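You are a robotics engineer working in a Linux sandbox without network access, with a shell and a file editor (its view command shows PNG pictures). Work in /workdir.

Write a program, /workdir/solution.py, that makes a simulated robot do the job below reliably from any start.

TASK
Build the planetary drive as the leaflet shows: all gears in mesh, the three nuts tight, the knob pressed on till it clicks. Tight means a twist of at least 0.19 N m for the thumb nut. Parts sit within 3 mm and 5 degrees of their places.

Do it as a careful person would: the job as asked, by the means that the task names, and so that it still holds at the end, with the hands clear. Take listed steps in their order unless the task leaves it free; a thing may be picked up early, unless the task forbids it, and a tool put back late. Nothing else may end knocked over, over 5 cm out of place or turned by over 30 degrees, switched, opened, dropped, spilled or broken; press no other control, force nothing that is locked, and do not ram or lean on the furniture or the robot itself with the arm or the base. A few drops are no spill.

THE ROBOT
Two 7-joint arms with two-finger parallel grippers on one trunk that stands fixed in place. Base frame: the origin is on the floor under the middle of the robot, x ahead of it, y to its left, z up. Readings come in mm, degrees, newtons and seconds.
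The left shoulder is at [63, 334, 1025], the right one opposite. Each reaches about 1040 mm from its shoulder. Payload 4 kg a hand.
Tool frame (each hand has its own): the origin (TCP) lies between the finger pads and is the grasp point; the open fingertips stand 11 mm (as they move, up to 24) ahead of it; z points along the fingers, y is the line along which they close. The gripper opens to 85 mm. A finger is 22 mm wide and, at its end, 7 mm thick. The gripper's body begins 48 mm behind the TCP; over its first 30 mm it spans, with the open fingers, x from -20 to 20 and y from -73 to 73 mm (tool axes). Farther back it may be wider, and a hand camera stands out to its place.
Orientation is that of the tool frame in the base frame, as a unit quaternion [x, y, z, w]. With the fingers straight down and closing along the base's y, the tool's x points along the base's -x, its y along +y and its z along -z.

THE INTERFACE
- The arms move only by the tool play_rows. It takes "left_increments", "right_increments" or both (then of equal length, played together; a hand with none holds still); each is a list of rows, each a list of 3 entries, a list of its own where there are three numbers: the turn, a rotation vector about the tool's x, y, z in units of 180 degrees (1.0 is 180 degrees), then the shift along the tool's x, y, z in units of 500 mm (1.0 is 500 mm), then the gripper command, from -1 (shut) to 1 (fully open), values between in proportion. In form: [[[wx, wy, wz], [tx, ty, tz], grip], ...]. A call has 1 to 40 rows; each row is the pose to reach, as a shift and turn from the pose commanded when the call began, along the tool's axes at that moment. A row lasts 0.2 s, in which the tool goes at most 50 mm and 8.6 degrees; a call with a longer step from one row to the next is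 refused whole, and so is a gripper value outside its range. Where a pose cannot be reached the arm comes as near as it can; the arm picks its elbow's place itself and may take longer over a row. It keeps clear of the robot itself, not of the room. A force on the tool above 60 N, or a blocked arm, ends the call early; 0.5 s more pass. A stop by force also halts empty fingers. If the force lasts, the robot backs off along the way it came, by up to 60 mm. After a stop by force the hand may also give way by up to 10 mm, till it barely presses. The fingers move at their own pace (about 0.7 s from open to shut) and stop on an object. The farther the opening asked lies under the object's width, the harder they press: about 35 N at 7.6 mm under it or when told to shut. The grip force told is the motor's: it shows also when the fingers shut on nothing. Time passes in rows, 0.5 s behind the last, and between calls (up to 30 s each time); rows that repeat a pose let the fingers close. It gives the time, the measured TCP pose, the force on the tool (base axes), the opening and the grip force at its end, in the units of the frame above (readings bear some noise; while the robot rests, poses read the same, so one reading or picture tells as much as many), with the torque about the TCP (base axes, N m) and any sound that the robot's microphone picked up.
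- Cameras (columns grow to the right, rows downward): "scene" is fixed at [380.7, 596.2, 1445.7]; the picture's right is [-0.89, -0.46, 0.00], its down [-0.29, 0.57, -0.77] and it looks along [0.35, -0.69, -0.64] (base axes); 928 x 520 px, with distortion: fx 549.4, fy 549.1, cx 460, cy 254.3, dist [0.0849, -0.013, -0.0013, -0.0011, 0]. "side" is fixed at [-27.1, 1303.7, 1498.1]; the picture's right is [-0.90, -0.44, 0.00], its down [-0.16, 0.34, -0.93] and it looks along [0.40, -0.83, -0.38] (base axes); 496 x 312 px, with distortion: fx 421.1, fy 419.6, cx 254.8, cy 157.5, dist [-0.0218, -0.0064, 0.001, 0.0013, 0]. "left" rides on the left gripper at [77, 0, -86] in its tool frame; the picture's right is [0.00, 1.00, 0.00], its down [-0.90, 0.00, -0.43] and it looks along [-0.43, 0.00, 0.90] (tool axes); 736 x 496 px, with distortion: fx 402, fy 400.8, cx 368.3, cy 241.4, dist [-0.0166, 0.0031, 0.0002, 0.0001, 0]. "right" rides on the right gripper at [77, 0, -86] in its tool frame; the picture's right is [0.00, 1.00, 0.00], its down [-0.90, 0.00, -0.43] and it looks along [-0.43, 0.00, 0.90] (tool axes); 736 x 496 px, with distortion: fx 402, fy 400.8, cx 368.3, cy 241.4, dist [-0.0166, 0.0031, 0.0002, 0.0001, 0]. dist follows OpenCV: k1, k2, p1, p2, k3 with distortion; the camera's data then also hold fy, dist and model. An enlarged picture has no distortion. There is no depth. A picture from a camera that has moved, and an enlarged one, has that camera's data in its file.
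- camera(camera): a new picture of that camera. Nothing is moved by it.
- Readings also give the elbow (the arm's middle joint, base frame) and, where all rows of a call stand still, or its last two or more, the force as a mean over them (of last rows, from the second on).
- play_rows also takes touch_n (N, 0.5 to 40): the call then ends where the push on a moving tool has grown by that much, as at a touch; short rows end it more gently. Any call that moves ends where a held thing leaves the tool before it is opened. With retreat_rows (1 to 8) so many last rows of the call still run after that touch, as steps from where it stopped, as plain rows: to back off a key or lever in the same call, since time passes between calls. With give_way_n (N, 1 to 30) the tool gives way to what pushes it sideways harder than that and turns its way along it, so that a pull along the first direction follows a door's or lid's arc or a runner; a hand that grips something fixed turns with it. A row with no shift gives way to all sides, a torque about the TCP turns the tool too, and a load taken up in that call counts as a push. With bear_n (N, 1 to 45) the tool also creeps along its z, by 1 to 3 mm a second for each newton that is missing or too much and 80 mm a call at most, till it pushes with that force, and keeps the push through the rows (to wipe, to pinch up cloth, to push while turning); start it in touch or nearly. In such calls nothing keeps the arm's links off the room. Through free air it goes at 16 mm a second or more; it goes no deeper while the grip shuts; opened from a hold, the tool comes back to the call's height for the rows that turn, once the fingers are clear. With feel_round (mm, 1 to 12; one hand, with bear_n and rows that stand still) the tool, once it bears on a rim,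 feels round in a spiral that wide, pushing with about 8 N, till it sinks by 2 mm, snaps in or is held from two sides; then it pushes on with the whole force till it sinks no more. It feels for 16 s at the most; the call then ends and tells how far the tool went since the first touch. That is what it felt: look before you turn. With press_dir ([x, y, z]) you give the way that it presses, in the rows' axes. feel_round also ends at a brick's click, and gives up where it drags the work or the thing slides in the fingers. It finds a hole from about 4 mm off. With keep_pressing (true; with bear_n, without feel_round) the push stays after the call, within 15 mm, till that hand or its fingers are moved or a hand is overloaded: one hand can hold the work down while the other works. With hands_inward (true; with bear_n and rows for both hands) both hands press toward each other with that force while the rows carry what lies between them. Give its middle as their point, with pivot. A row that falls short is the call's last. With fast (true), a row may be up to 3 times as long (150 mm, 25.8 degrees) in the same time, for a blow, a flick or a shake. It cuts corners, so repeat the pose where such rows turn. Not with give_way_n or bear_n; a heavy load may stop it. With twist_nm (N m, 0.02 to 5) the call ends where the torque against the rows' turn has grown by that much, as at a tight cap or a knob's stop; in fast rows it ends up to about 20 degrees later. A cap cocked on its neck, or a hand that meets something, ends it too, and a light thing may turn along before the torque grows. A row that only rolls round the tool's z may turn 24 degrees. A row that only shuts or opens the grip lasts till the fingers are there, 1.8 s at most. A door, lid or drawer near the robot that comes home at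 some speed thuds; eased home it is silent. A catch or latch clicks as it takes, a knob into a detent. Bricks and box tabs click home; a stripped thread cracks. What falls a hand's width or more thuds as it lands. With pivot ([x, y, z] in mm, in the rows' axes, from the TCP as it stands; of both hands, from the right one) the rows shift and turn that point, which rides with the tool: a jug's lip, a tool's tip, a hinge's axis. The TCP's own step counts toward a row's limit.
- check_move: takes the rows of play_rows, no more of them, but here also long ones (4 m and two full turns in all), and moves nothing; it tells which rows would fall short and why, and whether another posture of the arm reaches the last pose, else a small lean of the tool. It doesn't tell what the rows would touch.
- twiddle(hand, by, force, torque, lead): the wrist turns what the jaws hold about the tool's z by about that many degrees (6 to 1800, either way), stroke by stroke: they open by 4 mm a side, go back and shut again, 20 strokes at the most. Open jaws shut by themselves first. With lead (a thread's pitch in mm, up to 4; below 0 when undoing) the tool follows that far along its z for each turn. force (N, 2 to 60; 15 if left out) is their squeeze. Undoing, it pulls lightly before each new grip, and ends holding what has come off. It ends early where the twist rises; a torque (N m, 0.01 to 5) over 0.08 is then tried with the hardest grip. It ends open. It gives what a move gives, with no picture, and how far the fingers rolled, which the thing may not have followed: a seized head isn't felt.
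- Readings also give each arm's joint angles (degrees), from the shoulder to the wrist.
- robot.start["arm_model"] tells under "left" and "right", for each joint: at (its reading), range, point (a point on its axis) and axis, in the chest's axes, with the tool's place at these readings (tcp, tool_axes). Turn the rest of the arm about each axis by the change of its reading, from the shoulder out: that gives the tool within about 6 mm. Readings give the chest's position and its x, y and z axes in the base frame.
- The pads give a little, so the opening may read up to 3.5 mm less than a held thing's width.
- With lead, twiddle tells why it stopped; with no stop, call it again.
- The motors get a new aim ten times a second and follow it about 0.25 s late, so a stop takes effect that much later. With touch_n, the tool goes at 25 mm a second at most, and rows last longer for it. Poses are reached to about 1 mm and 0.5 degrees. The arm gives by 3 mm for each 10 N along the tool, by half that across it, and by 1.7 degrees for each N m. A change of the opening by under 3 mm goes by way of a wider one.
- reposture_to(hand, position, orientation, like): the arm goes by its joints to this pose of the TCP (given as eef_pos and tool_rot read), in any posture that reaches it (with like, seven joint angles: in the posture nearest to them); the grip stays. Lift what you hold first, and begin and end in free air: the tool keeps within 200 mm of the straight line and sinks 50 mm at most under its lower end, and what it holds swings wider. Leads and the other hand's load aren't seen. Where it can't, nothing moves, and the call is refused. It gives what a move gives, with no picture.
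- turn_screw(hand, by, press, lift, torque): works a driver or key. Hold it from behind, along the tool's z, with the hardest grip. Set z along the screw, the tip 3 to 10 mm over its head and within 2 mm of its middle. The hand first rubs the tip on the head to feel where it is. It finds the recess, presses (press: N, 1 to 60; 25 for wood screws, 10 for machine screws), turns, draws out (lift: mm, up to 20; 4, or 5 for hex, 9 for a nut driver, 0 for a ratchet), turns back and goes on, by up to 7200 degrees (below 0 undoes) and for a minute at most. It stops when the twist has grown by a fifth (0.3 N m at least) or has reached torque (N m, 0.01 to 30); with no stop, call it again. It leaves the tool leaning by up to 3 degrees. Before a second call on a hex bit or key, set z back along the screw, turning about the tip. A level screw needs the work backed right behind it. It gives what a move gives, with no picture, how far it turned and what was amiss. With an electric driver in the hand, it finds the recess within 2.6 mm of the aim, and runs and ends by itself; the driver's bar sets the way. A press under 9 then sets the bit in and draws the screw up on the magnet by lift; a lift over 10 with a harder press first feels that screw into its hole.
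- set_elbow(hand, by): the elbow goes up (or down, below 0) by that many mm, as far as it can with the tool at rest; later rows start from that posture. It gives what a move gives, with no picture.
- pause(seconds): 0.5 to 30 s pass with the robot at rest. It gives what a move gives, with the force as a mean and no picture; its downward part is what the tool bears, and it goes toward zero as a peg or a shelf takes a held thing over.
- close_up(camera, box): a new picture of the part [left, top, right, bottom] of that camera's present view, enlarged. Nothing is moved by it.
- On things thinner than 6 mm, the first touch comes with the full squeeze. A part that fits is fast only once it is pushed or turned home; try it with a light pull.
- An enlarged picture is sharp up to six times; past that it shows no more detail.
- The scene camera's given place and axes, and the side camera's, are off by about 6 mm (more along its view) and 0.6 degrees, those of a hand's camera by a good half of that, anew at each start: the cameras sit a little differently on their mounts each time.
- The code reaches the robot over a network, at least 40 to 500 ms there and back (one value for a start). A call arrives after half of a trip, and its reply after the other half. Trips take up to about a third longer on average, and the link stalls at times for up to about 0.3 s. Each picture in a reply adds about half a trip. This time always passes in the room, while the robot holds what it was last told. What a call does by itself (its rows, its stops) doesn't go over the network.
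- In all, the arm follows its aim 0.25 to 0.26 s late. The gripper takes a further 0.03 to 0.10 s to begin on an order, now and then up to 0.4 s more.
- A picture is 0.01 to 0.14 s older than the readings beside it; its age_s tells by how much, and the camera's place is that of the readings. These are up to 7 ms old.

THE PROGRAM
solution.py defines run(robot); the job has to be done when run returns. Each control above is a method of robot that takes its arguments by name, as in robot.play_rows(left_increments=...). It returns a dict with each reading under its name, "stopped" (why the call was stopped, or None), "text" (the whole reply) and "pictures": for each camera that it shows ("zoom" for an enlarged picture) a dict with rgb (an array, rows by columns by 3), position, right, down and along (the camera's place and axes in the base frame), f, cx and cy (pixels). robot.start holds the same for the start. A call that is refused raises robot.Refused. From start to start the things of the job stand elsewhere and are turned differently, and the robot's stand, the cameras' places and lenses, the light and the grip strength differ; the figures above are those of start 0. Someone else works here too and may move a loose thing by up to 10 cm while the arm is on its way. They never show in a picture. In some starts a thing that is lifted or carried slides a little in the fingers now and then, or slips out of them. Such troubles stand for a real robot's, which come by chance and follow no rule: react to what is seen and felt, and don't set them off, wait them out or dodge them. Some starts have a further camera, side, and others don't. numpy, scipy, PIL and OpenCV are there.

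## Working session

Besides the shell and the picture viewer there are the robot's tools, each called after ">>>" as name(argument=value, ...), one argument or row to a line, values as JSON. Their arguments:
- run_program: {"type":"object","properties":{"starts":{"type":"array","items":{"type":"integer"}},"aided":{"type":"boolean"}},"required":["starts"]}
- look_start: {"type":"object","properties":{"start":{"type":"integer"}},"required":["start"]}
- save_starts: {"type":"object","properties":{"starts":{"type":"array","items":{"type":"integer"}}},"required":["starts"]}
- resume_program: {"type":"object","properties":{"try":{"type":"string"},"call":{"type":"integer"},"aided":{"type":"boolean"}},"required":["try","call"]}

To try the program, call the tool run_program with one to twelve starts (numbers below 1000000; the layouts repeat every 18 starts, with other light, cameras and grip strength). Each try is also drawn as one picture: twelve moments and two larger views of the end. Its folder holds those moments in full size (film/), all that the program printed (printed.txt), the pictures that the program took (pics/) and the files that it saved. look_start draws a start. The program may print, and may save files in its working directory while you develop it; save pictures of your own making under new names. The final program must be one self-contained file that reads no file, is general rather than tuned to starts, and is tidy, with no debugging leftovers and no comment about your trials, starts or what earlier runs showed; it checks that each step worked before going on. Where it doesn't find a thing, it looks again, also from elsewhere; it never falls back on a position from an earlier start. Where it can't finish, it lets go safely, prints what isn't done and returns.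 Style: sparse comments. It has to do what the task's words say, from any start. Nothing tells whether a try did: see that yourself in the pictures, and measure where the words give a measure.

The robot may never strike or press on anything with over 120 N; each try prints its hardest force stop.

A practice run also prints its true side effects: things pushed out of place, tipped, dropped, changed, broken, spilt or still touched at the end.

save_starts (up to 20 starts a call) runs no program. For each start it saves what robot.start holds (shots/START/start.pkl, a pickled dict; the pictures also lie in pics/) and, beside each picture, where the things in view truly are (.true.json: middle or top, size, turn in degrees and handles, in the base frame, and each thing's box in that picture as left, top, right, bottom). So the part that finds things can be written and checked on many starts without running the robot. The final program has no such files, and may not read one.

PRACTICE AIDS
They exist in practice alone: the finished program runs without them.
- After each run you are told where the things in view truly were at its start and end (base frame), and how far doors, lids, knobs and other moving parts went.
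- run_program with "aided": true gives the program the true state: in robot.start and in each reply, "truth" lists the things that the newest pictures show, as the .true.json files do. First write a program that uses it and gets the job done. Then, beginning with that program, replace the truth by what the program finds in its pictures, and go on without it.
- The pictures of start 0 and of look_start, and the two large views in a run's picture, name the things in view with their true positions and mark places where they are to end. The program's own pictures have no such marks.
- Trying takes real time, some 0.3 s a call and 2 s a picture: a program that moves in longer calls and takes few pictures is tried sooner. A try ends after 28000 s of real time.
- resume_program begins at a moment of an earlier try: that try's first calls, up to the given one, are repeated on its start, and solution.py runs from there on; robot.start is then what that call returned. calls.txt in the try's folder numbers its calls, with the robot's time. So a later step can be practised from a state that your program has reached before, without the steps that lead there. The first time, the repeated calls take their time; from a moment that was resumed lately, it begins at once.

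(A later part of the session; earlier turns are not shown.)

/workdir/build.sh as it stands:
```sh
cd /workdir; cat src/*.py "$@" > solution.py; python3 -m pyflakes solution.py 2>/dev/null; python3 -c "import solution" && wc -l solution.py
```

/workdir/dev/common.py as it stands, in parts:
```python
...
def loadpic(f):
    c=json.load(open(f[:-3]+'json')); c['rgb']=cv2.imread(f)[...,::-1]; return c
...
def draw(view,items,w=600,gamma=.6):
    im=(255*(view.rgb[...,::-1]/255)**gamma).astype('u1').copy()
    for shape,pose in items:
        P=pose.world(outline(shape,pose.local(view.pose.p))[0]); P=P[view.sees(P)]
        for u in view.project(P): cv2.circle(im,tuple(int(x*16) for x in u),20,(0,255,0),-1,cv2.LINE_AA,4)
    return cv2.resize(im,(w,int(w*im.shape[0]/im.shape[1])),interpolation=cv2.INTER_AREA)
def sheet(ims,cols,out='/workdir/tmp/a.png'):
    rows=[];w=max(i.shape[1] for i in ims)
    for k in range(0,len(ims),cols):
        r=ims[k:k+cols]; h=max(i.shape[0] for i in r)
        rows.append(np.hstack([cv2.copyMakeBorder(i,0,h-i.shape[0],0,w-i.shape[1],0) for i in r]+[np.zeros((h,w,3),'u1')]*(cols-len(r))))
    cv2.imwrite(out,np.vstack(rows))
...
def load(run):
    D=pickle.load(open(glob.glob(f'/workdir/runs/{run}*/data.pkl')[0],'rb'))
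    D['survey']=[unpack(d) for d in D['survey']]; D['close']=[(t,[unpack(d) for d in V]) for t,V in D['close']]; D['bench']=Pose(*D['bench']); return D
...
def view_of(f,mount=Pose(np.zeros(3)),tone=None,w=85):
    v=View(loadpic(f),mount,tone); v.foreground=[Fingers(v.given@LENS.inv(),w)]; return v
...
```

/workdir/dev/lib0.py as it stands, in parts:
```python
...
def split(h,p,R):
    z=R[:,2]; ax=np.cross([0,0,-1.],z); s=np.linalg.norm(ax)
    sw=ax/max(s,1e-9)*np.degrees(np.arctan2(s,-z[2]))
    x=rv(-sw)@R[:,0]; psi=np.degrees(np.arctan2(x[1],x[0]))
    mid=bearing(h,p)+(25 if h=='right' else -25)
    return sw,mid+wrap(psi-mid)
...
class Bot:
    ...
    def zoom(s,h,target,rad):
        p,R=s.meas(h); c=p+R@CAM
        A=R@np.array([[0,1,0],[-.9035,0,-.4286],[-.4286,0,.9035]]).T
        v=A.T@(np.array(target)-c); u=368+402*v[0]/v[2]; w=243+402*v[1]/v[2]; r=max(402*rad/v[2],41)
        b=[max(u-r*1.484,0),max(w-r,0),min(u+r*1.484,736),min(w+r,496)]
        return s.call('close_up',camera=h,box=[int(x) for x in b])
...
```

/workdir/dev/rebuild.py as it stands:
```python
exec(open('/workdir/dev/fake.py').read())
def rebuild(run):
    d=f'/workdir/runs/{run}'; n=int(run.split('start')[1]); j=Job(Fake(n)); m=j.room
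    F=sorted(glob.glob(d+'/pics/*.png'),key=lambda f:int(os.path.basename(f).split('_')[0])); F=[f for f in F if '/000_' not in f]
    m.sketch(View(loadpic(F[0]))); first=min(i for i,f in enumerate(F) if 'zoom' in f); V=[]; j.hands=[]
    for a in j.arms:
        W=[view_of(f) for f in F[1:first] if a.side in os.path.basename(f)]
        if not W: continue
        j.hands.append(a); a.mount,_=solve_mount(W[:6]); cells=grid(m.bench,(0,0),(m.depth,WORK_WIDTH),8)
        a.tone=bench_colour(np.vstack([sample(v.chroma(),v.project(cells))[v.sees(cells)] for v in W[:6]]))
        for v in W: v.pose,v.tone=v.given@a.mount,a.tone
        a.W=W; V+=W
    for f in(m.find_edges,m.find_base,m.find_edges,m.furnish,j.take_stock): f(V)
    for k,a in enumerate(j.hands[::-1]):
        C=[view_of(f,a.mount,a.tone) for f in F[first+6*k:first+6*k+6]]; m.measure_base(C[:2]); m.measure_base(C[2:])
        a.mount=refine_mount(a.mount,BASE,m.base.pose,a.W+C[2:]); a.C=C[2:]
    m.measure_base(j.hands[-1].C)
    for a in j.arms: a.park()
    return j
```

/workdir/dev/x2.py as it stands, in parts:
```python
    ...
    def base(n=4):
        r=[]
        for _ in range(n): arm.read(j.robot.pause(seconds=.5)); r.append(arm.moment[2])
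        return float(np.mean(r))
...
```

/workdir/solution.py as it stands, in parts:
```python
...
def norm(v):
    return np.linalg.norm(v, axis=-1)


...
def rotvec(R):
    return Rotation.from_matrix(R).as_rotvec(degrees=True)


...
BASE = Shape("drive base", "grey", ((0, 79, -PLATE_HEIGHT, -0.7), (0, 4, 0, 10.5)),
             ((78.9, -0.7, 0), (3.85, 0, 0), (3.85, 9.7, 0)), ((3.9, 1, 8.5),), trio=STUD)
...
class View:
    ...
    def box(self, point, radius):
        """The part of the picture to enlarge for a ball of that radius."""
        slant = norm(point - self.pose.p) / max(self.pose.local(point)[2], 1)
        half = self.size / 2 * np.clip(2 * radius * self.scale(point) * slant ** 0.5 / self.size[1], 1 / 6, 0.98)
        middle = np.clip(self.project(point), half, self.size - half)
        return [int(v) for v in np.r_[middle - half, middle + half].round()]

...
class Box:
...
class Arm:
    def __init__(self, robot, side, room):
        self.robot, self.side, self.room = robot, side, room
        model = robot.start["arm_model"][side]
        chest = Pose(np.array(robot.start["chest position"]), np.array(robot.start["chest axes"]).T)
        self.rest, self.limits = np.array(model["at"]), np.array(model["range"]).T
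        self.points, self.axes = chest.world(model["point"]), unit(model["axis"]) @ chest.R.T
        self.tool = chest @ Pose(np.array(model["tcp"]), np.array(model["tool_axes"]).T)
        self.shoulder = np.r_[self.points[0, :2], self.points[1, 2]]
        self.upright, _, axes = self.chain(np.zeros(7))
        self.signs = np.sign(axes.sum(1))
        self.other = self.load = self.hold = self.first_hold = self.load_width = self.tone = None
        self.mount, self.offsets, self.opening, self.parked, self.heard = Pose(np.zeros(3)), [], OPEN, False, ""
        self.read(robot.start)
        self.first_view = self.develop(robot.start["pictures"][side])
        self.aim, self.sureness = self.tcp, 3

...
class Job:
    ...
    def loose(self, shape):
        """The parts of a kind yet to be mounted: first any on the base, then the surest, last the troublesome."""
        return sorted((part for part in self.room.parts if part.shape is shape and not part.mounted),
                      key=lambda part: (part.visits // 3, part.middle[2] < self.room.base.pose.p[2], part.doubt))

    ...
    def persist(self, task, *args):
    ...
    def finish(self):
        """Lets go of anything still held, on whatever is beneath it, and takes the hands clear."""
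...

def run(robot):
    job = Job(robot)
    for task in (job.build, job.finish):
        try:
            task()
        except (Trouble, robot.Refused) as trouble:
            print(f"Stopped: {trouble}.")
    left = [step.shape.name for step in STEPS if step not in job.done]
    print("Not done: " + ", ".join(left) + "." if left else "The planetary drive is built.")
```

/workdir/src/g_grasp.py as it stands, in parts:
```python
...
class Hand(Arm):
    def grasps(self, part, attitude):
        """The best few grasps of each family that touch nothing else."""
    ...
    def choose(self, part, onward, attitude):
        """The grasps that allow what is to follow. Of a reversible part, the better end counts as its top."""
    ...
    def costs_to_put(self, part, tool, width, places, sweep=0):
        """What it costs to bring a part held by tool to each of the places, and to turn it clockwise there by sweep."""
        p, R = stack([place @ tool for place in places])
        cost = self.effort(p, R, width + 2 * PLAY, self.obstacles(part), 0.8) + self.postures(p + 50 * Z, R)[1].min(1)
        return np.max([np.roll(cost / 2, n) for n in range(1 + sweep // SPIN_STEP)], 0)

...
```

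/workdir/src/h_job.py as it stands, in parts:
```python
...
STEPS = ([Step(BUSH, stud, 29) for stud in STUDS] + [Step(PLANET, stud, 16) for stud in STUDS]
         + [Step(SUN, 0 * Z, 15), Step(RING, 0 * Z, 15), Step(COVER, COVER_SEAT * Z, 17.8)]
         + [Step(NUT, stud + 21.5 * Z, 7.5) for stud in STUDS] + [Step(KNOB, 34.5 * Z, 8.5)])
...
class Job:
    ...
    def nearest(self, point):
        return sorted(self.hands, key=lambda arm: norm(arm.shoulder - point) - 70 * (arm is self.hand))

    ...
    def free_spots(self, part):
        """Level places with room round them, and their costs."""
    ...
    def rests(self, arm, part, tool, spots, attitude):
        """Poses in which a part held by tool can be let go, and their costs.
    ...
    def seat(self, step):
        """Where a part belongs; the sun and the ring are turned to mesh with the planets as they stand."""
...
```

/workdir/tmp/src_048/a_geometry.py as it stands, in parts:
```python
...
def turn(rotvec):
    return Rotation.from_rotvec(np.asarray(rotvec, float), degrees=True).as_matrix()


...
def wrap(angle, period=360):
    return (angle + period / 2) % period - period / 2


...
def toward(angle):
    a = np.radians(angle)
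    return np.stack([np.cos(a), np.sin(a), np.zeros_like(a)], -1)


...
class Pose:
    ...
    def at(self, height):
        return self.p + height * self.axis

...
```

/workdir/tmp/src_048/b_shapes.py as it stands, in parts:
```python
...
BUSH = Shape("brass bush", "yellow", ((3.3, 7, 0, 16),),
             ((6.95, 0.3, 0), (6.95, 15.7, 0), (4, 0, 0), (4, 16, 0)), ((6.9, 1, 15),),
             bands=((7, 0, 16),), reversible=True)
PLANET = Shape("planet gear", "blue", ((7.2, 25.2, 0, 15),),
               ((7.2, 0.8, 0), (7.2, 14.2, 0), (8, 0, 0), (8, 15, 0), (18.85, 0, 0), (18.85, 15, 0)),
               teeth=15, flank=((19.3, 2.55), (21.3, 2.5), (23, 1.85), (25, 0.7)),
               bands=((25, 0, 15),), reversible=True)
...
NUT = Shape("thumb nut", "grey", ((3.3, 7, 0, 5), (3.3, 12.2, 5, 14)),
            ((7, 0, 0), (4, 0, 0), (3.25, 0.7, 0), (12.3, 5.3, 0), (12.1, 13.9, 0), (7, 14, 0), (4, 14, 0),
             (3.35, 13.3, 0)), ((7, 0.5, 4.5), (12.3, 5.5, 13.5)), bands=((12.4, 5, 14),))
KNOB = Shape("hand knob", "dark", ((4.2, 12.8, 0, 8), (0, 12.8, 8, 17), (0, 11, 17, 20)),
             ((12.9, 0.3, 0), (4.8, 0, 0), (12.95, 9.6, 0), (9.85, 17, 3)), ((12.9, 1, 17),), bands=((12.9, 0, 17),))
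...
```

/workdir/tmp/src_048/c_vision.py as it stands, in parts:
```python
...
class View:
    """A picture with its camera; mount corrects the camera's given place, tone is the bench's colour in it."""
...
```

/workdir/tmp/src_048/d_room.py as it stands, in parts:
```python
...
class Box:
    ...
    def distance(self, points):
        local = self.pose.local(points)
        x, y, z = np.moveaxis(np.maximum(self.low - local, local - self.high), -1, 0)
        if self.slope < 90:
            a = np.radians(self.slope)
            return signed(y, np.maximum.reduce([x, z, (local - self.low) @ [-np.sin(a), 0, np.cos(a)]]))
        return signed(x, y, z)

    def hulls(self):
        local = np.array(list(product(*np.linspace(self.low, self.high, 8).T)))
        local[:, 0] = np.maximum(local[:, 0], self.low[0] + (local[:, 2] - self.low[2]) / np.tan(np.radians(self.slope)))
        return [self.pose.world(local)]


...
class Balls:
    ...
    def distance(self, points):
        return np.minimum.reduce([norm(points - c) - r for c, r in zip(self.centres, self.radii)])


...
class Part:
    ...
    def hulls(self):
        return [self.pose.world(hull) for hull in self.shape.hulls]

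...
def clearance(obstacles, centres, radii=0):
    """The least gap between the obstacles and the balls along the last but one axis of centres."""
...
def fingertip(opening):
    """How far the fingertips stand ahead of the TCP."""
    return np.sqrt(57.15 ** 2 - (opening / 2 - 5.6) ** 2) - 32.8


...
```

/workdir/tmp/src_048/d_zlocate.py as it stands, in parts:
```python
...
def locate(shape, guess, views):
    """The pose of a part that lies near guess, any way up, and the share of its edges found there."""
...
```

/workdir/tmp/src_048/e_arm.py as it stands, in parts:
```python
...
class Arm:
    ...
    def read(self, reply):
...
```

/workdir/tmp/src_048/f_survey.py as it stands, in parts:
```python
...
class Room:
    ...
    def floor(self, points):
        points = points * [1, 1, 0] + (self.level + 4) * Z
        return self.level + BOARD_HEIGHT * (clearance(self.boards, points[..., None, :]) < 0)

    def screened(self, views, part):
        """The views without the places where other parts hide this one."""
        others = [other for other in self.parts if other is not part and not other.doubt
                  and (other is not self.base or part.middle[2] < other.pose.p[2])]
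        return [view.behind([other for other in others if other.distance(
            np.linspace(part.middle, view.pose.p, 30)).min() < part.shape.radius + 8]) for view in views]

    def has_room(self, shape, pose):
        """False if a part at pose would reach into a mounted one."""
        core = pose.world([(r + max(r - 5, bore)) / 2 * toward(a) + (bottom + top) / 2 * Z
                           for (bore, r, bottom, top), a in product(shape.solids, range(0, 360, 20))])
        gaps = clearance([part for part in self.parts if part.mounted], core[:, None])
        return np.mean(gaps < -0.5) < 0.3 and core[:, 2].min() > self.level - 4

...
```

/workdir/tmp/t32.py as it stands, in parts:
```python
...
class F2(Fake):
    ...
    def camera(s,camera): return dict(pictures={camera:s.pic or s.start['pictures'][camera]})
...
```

```bash
cd /workdir && cat dev/fake.py | head -40; cat > tmp/t332.py <<'E'
exec(open('/workdir/dev/common.py').read()); exec(open('/workdir/dev/rebuild.py').read())
run='049_start332'
j=rebuild(run); m=j.room; a=j.arms[1]
m.parts=[m.base]+[p for p in m.parts if p.shape is KNOB]
for s in STEPS[:11]:
    p=Part(s.shape,j.seat(s),0,True); j.seated[s]=p; m.parts.append(p)
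for trio in ((484,486,488),(497,499,504),(512,514,520),(766,768,770),(782,784,786),(872,874,876),(1025,1027,1029)):
    V=[view_of(f'/workdir/runs/{run}/pics/{n}_zoom.png',a.mount,a.tone) for n in trio]
    part=Part(NUT,Pose(np.array([737,-213,741.])))
    pose,s=locate(NUT,part.pose,m.screened(V,part)); print(trio,pose.at(7),round(pose.tilt),round(s,2),m.has_room(NUT,pose))
    if pose.tilt>170: keep=pose
part=Part(NUT,keep); m.parts.append(part)
print([round(float(b.distance(part.middle)),1) for b in m.boards],m.level)
for att in (0,90,180):
    for arm in j.hands:
        t=time.time(); g=arm.grasps(part,att); print(att,arm.side,len(g),sorted(round(x.cost,1) for x in g)[:4],round(time.time()-t,1))
spots=j.free_spots(part)
def onward(arm,grasp):
    places,cost=j.rests(arm,part,grasp.tool,spots,180)
    return np.min(cost+arm.costs_to_put(part,grasp.tool,grasp.width,places))
t=time.time(); g=sorted(a.choose(part,onward,180),key=lambda g:g.cost); print(time.time()-t)
for x in g[:4]:
    T=part.pose@x.tool; print(round(x.cost,1),T.axis,T.R[:,1],T.at(fingertip(x.width))-part.middle,x.opening)
E
python3 tmp/t332.py
```

```text
exec(open('/workdir/dev/common.py').read())
class Fake:
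    class Refused(Exception): pass
    def __init__(s,n): s.start=pickle.load(open(f'/workdir/shots/{n%18}/start.pkl','rb'))
def job_from(run,idx):
    d=glob.glob(f'/workdir/runs/{run}')[0]; S=[eval(l) for l in open(d+'/states.txt')]; S=S[idx] if idx<0 else [s for s in S if s['call']==idx][0]
    r=Fake(int(d.split('start')[1])); r.start['arm_model']=S['model']; j=Job(r)
    g=lambda a:Pose(np.array(a[0]),turn(a[1])); m=j.room
    box=lambda B:[Box(g(a),np.array(l),np.array(h),s) for a,l,h,s in B]
    m.bench,m.depth,m.furniture,m.boards=g(S['bench']),S['depth'],box(S['furn']),box(S['boards']); m.parts=[Part(SHAPES[n],g(a),d,k) for n,a,d,k in S['parts']]; m.base=m.parts[0]
    j.hands=[j.arms[i] for i in S['hands']]; j.hand=None if S['hand'] is None else j.arms[S['hand']]
    j.seated={STEPS[s]:m.parts[p] for s,p in S['seated']}; j.done=STEPS[:S['done']]
    for a in j.arms: a.park()
    return j
def _play(s,path,openings=None,**k):
    tr=s.follow(s.q,through([s.tcp]+list(path),shift=15,spin=5))
    if tr is None: s.reply=dict(stopped='fake unreachable'); return False
    s.q=tr[-1]; s.aim=s.tcp=path[-1]
    if openings: s.opening=s.width=openings[-1]
    return True
def _rep(s,q): s.q=q; s.aim=s.tcp=s.chain(q)[0]
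Arm.play=_play; Arm.reposture=_rep
(484, 486, 488) [ 737.65 -213.25  748.01] 180 0.68 True
(497, 499, 504) [ 737.43 -213.25  748.1 ] 180 0.66 True
(512, 514, 520) [ 737.71 -213.15  747.68] 179 0.64 True
(766, 768, 770) [ 737.43 -213.29  747.96] 180 0.67 True
(782, 784, 786) [ 737.38 -213.23  747.9 ] 179 0.7 True
(872, 874, 876) [ 737.47 -213.1   747.93] 180 0.65 True
(1025, 1027, 1029) [ 737.48 -213.19  748.06] 180 0.67 True
[220.5, 15.1] 741.1056685291308
0 left 0 [] 0.0
0 right 0 [] 0.0
90 left 0 [] 0.2
90 right 0 [] 0.2
180 left 0 [] 0.8
180 right 39 [np.float64(1.5), np.float64(1.5), np.float64(1.5), np.float64(1.9)] 0.8
1.308906078338623
6.5 [ 0.  0. -1.] [0.99 0.11 0.  ] [-0.21  2.   -3.99] 34.8
6.5 [ 0.  0. -1.] [-0.99 -0.11 -0.  ] [-0.21  2.   -3.99] 34.8
6.6 [ 0.  0. -1.] [ 0.99 -0.15  0.  ] [ 0.32  1.99 -3.99] 34.8
7.0 [ 0.03  0.14 -0.99] [-0.99  0.15 -0.  ] [ 1.06  6.93 -2.97] 34.8
```

```bash
cd /workdir && cat > tmp/mc2.py <<'E'
import os; os.environ['OMP_NUM_THREADS']='1'; os.environ['OPENBLAS_NUM_THREADS']='1'
exec(open('/workdir/dev/common.py').read()); exec(open('/workdir/dev/rebuild.py').read())
run=sys.argv[1]
j=rebuild(run); m=j.room; rng=np.random.default_rng(1); t0=time.time(); out=[]
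while time.time()-t0<100:
    shape,n=[(NUT,9),(KNOB,12),(BUSH,0),(PLANET,3)][rng.integers(4)]
    m.parts=[m.base]; j.seated={}
    for s in STEPS[:n]:
        p=Part(s.shape,j.seat(s),0,True); j.seated[s]=p; m.parts.append(p)
    tilt=rng.choice({NUT:[0,180,180,90],KNOB:[0,90,90,180],BUSH:[0,90,90],PLANET:[0]}[shape])
    ang=rng.uniform(0,360); gap=rng.uniform(0,30)
    R=turn(tilt*toward(rng.uniform(0,360))); part=Part(shape,Pose(-R[:,2]*shape.height/2,R))
    P=m.base.pose.p+(80+shape.radius+gap)*toward(m.bench.yaw+ang); P[2]=0; part.pose+=P
    fl=m.floor(np.vstack(part.hulls())); 
    if np.ptp(fl)>0: continue
    part.pose+=(fl.max()-part.foot)*Z
    if clearance(m.furniture+[m.base],np.vstack(part.hulls()))<-1: continue
    m.parts.append(part); ok=None
    for att in (0,90,180)[:1+(tilt>30)+(tilt>120)]:
        for arm in j.nearest(part.middle):
            if ok is None and arm.choose(part,lambda a,g:0,att): ok=att
    out.append(ok)
    if ok is None or ok==180: print(shape.name[-5:],tilt,'ang',round(wrap(ang)),'gap',round(gap),ok,end=' | ')
print('\n',len(out),out.count(None),out.count(180))
E
python3 tmp/mc2.py 049_start332 > tmp/m1.txt & python3 tmp/mc2.py 049_start327 > tmp/m2.txt; wait; cat tmp/m1.txt tmp/m2.txt
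```

```text
 knob 90 ang -18 gap 4 None | b nut 180 ang -77 gap 6 180 |  bush 90 ang 38 gap 19 None | b nut 90 ang 48 gap 1 None |  bush 90 ang 34 gap 18 None |  bush 0 ang -26 gap 19 None |  bush 90 ang -19 gap 19 None | b nut 0 ang 19 gap 6 None |  bush 90 ang 1 gap 11 None | b nut 180 ang 17 gap 2 None | b nut 180 ang -63 gap 22 180 |  bush 90 ang -61 gap 5 None |  bush 90 ang 14 gap 3 None |  knob 0 ang -47 gap 6 None |  knob 90 ang 7 gap 5 None |  bush 90 ang 49 gap 24 None | b nut 180 ang 31 gap 11 None |  knob 0 ang 27 gap 2 None |  knob 0 ang -23 gap 18 None |  bush 90 ang 28 gap 4 None |  knob 0 ang 26 gap 19 None |  knob 180 ang 26 gap 5 None | b nut 90 ang -34 gap 1 None |  bush 90 ang 12 gap 5 None | 
 146 22 2
 knob 90 ang -18 gap 4 None | b nut 90 ang 14 gap 16 None |  bush 90 ang -89 gap 4 None |  knob 90 ang -29 gap 25 None |  bush 90 ang 38 gap 19 None | b nut 180 ang -125 gap 13 180 | b nut 90 ang -10 gap 23 None | b nut 90 ang 48 gap 1 None |  bush 90 ang 34 gap 18 None |  bush 90 ang -19 gap 19 None | b nut 0 ang 19 gap 6 None |  bush 90 ang 1 gap 11 None | b nut 180 ang 17 gap 2 None |  bush 90 ang -61 gap 5 None | b nut 180 ang 13 gap 25 None | b nut 90 ang -14 gap 19 None |  bush 90 ang 14 gap 3 None |  knob 90 ang 7 gap 5 None |  bush 90 ang 49 gap 24 None | b nut 180 ang 31 gap 11 None |  bush 90 ang -98 gap 4 None |  bush 90 ang -12 gap 30 None |  knob 180 ang -23 gap 27 None |  knob 0 ang 27 gap 2 None |  knob 0 ang -23 gap 18 None | b nut 90 ang -1 gap 14 None | b nut 180 ang -19 gap 24 None |  bush 90 ang 28 gap 4 None |  knob 0 ang 26 gap 19 None | b nut 180 ang -10 gap 21 None |  knob 180 ang 26 gap 5 None | 
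 130 30 1
```

```bash
cd /workdir && python3 - <<'E'
exec(open('/workdir/dev/common.py').read())
ims=[]
for run in ('049_start326','049_start331'):
    F=sorted(glob.glob(f'/workdir/runs/{run}/pics/*zoom.png'),key=lambda f:int(os.path.basename(f).split('_')[0]))
    sel=[]
    for f in F:
        im=cv2.imread(f).astype(int)[::8,::8]; red=((im[...,2]>1.5*im[...,1])&(im[...,2]>1.5*im[...,0])&(im[...,2]>40)).mean()
        n=int(os.path.basename(f).split('_')[0])
        if red>.045 and 270<n<460: sel.append(f)
    print(run,[os.path.basename(f)[:3] for f in sel])
    for f in sel[:18 if '326' in run else 12]:
        im=draw(View(loadpic(f)),[],320); cv2.putText(im,run[-3:]+' '+os.path.basename(f)[:3],(4,18),0,.6,(0,255,255),2); ims.append(im)
sheet(ims,6)
E
```

```text
049_start326 ['383', '385', '388', '396', '399', '401', '411', '413', '418', '422', '424', '426', '430', '437', '440', '442', '450', '452']
049_start331 ['273', '327', '372', '374', '377', '391', '393', '396', '403', '406', '408', '416', '418', '421', '423', '442', '444']
```

View /workdir/tmp/a.png

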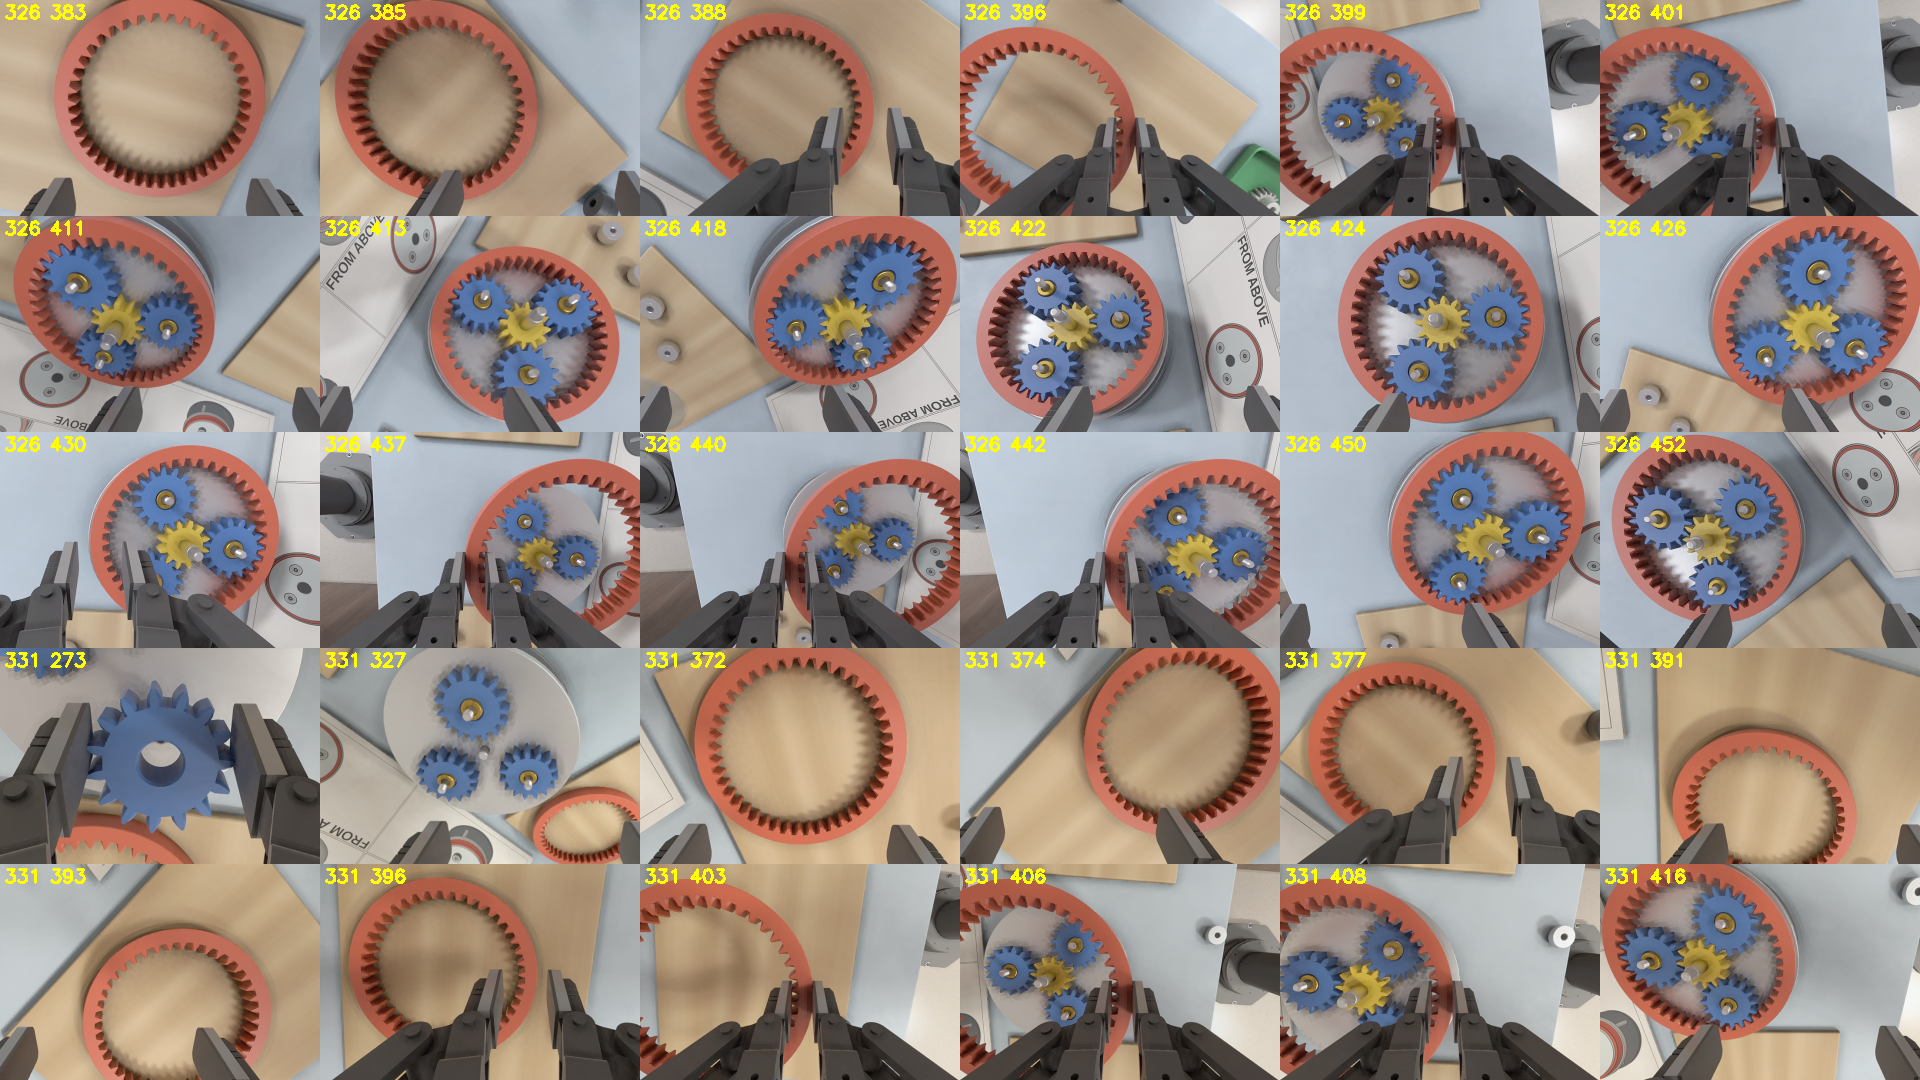

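>>> save_starts(
  starts=[332],
)

```text
shots/332: start.pkl, pics/000_scene.true.json, pics/000_right.true.json, pics/000_left.true.json, pics/000_side.true.json
```

```bash
cd /workdir && cat > tmp/mkres.py <<'E'
exec(open('/workdir/dev/common.py').read()); exec(open('/workdir/dev/rebuild.py').read())
j=rebuild('049_start332'); m=j.room; st=pickle.load(open('/workdir/shots/332/start.pkl','rb'))
P=lambda p:(p.p.tolist(),rotvec(p.R).tolist()); L=lambda x:np.array(x,float).tolist()
B=lambda bs:[(P(b.pose),L(b.low),L(b.high),float(b.slope)) for b in bs]
S=dict(model=json.loads(json.dumps(st['arm_model'],default=L)),chest=(L(st['chest position']),L(st['chest axes'])),bench=P(m.bench),depth=float(m.depth),furn=B(m.furniture),boards=B(m.boards),base=P(m.base.pose),knob=P(j.loose(KNOB)[0].pose),mounts=[P(a.mount) for a in j.arms],tones=[L(a.tone) for a in j.arms])
print([k for k in vars(m)], j.loose(KNOB)[0].middle)
open('/workdir/tmp/res.py','w').write('S='+repr(S)+'''
def run(robot):
    g=lambda a:Pose(np.array(a[0]),turn(a[1])); box=lambda B:[Box(g(a),np.array(l),np.array(h),s) for a,l,h,s in B]
    robot.start.update(robot.pause(seconds=0.5))
    robot.start.update({'arm_model':S['model'],'chest position':S['chest'][0],'chest axes':S['chest'][1],'pictures':{c:robot.camera(camera=c)['pictures'][c] for c in('left','right')}})
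    j=Job(robot); m=j.room
    m.bench,m.depth,m.furniture,m.boards=g(S['bench']),S['depth'],box(S['furn']),box(S['boards'])
    m.base=Part(BASE,g(S['base']),0,True); m.parts=[m.base,Part(KNOB,g(S['knob']),2),Part(NUT,Pose(np.array([737,-213,741.])),2)]
    j.hands=list(j.arms)
    for a,mo,t in zip(j.arms,S['mounts'],S['tones']): a.mount,a.tone,a.parked=g(mo),np.array(t,np.float32),True
    for s in STEPS[:12]:
        if s.shape is not NUT or norm(j.seat(s).p[:2]-[713,-145])>10:
            p=Part(s.shape,j.seat(s),0,True); j.seated[s]=p; m.parts.append(p); j.done.append(s)
    old=Job.set_down
    def sd(s,att): print('set down',att,s.hand.load.middle); old(s,att)
    Job.set_down=sd
    for s in STEPS:
        if s not in j.done: j.persist(j.carry_out,s); print('done',s.shape.name)
    j.finish()
''')
E
python3 tmp/mkres.py && sh build.sh && cat tmp/res.py >> solution.py; tail -2 runs/049_start332/calls.txt
```

```text
['parts', 'furniture', 'boards', 'bench', 'depth', 'base'] [616.83 -80.85 750.87]
2124 solution.py
960 2481.1 s close_up
961 2490.2 s play_rows
```

>>> resume_program(
  try="049_start332",
  call=961,
)

```text
start 332: the program ran to its end; ended at 3114 s after 230 calls; force stops 0; side effects: none; picture: runs/051_start332/film.png
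truly, at the start (base frame, mm): drive base middle [733.0, -110.0, 783.0], turned -90.0 degrees; brass bush middle [616.0, -35.0, 748.0], turned 11.0 degrees; planet gear middle [567.0, 272.0, 754.0], turned -17.0 degrees; brass bush middle [569.0, -99.0, 748.0], turned -47.0 degrees; planet gear middle [564.0, 126.0, 755.0], turned -65.0 degrees; brass bush middle [552.0, -365.0, 748.0], turned -98.0 degrees; planet gear middle [640.0, 236.0, 755.0], turned -123.0 degrees; sun gear middle [556.0, -243.0, 762.0], turned -83.0 degrees; ring gear middle [691.0, 90.0, 755.0], turned -89.0 degrees; gear cover middle [758.0, -380.0, 756.0], turned 179.0 degrees; thumb nut middle [724.0, -500.0, 750.0], turned -103.0 degrees; thumb nut middle [605.0, -178.0, 747.0], turned -57.0 degrees; thumb nut middle [557.0, -307.0, 747.0], turned 46.0 degrees; hand knob middle [616.0, -81.0, 750.0], turned -46.0 degrees; ring gear board middle [663.0, 137.0, 744.0], turned -89.0 degrees; new pinion middle [677.0, 360.0, 754.0], turned -90.0 degrees
truly, at the end (base frame, mm): drive base middle [733.0, -110.0, 783.0], turned -90.0 degrees; brass bush middle [774.0, -109.0, 806.0], turned -47.0 degrees; planet gear middle [773.0, -109.0, 805.0], turned -143.0 degrees; brass bush middle [713.0, -75.0, 806.0], turned -46.0 degrees; planet gear middle [712.0, -145.0, 805.0], turned -73.0 degrees; planet gear middle [713.0, -75.0, 805.0], turned 144.0 degrees; sun gear middle [733.0, -110.0, 820.0], turned -30.0 degrees; ring gear middle [733.0, -109.0, 805.0], turned -56.0 degrees; gear cover middle [733.0, -109.0, 823.0], turned -90.0 degrees; thumb nut middle [713.0, -75.0, 826.0], turned 8.0 degrees; thumb nut middle [774.0, -110.0, 826.0], turned -49.0 degrees; thumb nut middle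 [713.0, -145.0, 826.0], turned 154.0 degrees; hand knob middle [733.0, -110.0, 842.0], turned -36.0 degrees; sun gear board middle [716.0, -360.0, 744.0], turned -91.0 degrees; gripper body middle [677.0, 550.0, 785.0], turned -90.0 degrees; new pinion middle [677.0, 360.0, 754.0], turned -90.0 degrees
set down 180 [ 736.3759398  -213.77918049  808.27224941]
set down 90 [637.72053484  35.80450034 814.66443903]
set down 0 [638.66229609  35.0067422  820.20439966]
done thumb nut
done hand knob
```

```bash
cd /workdir && sh build.sh && cp solution.py tmp/solution_052.py && python3 -c "import solution" && grep -c "^def run" solution.py && tail -3 solution.py
```

```text
2124 solution.py
1
            print(f"Stopped: {trouble}.")
    left = [step.shape.name for step in STEPS if step not in job.done]
    print("Not done: " + ", ".join(left) + "." if left else "The planetary drive is built.")
```

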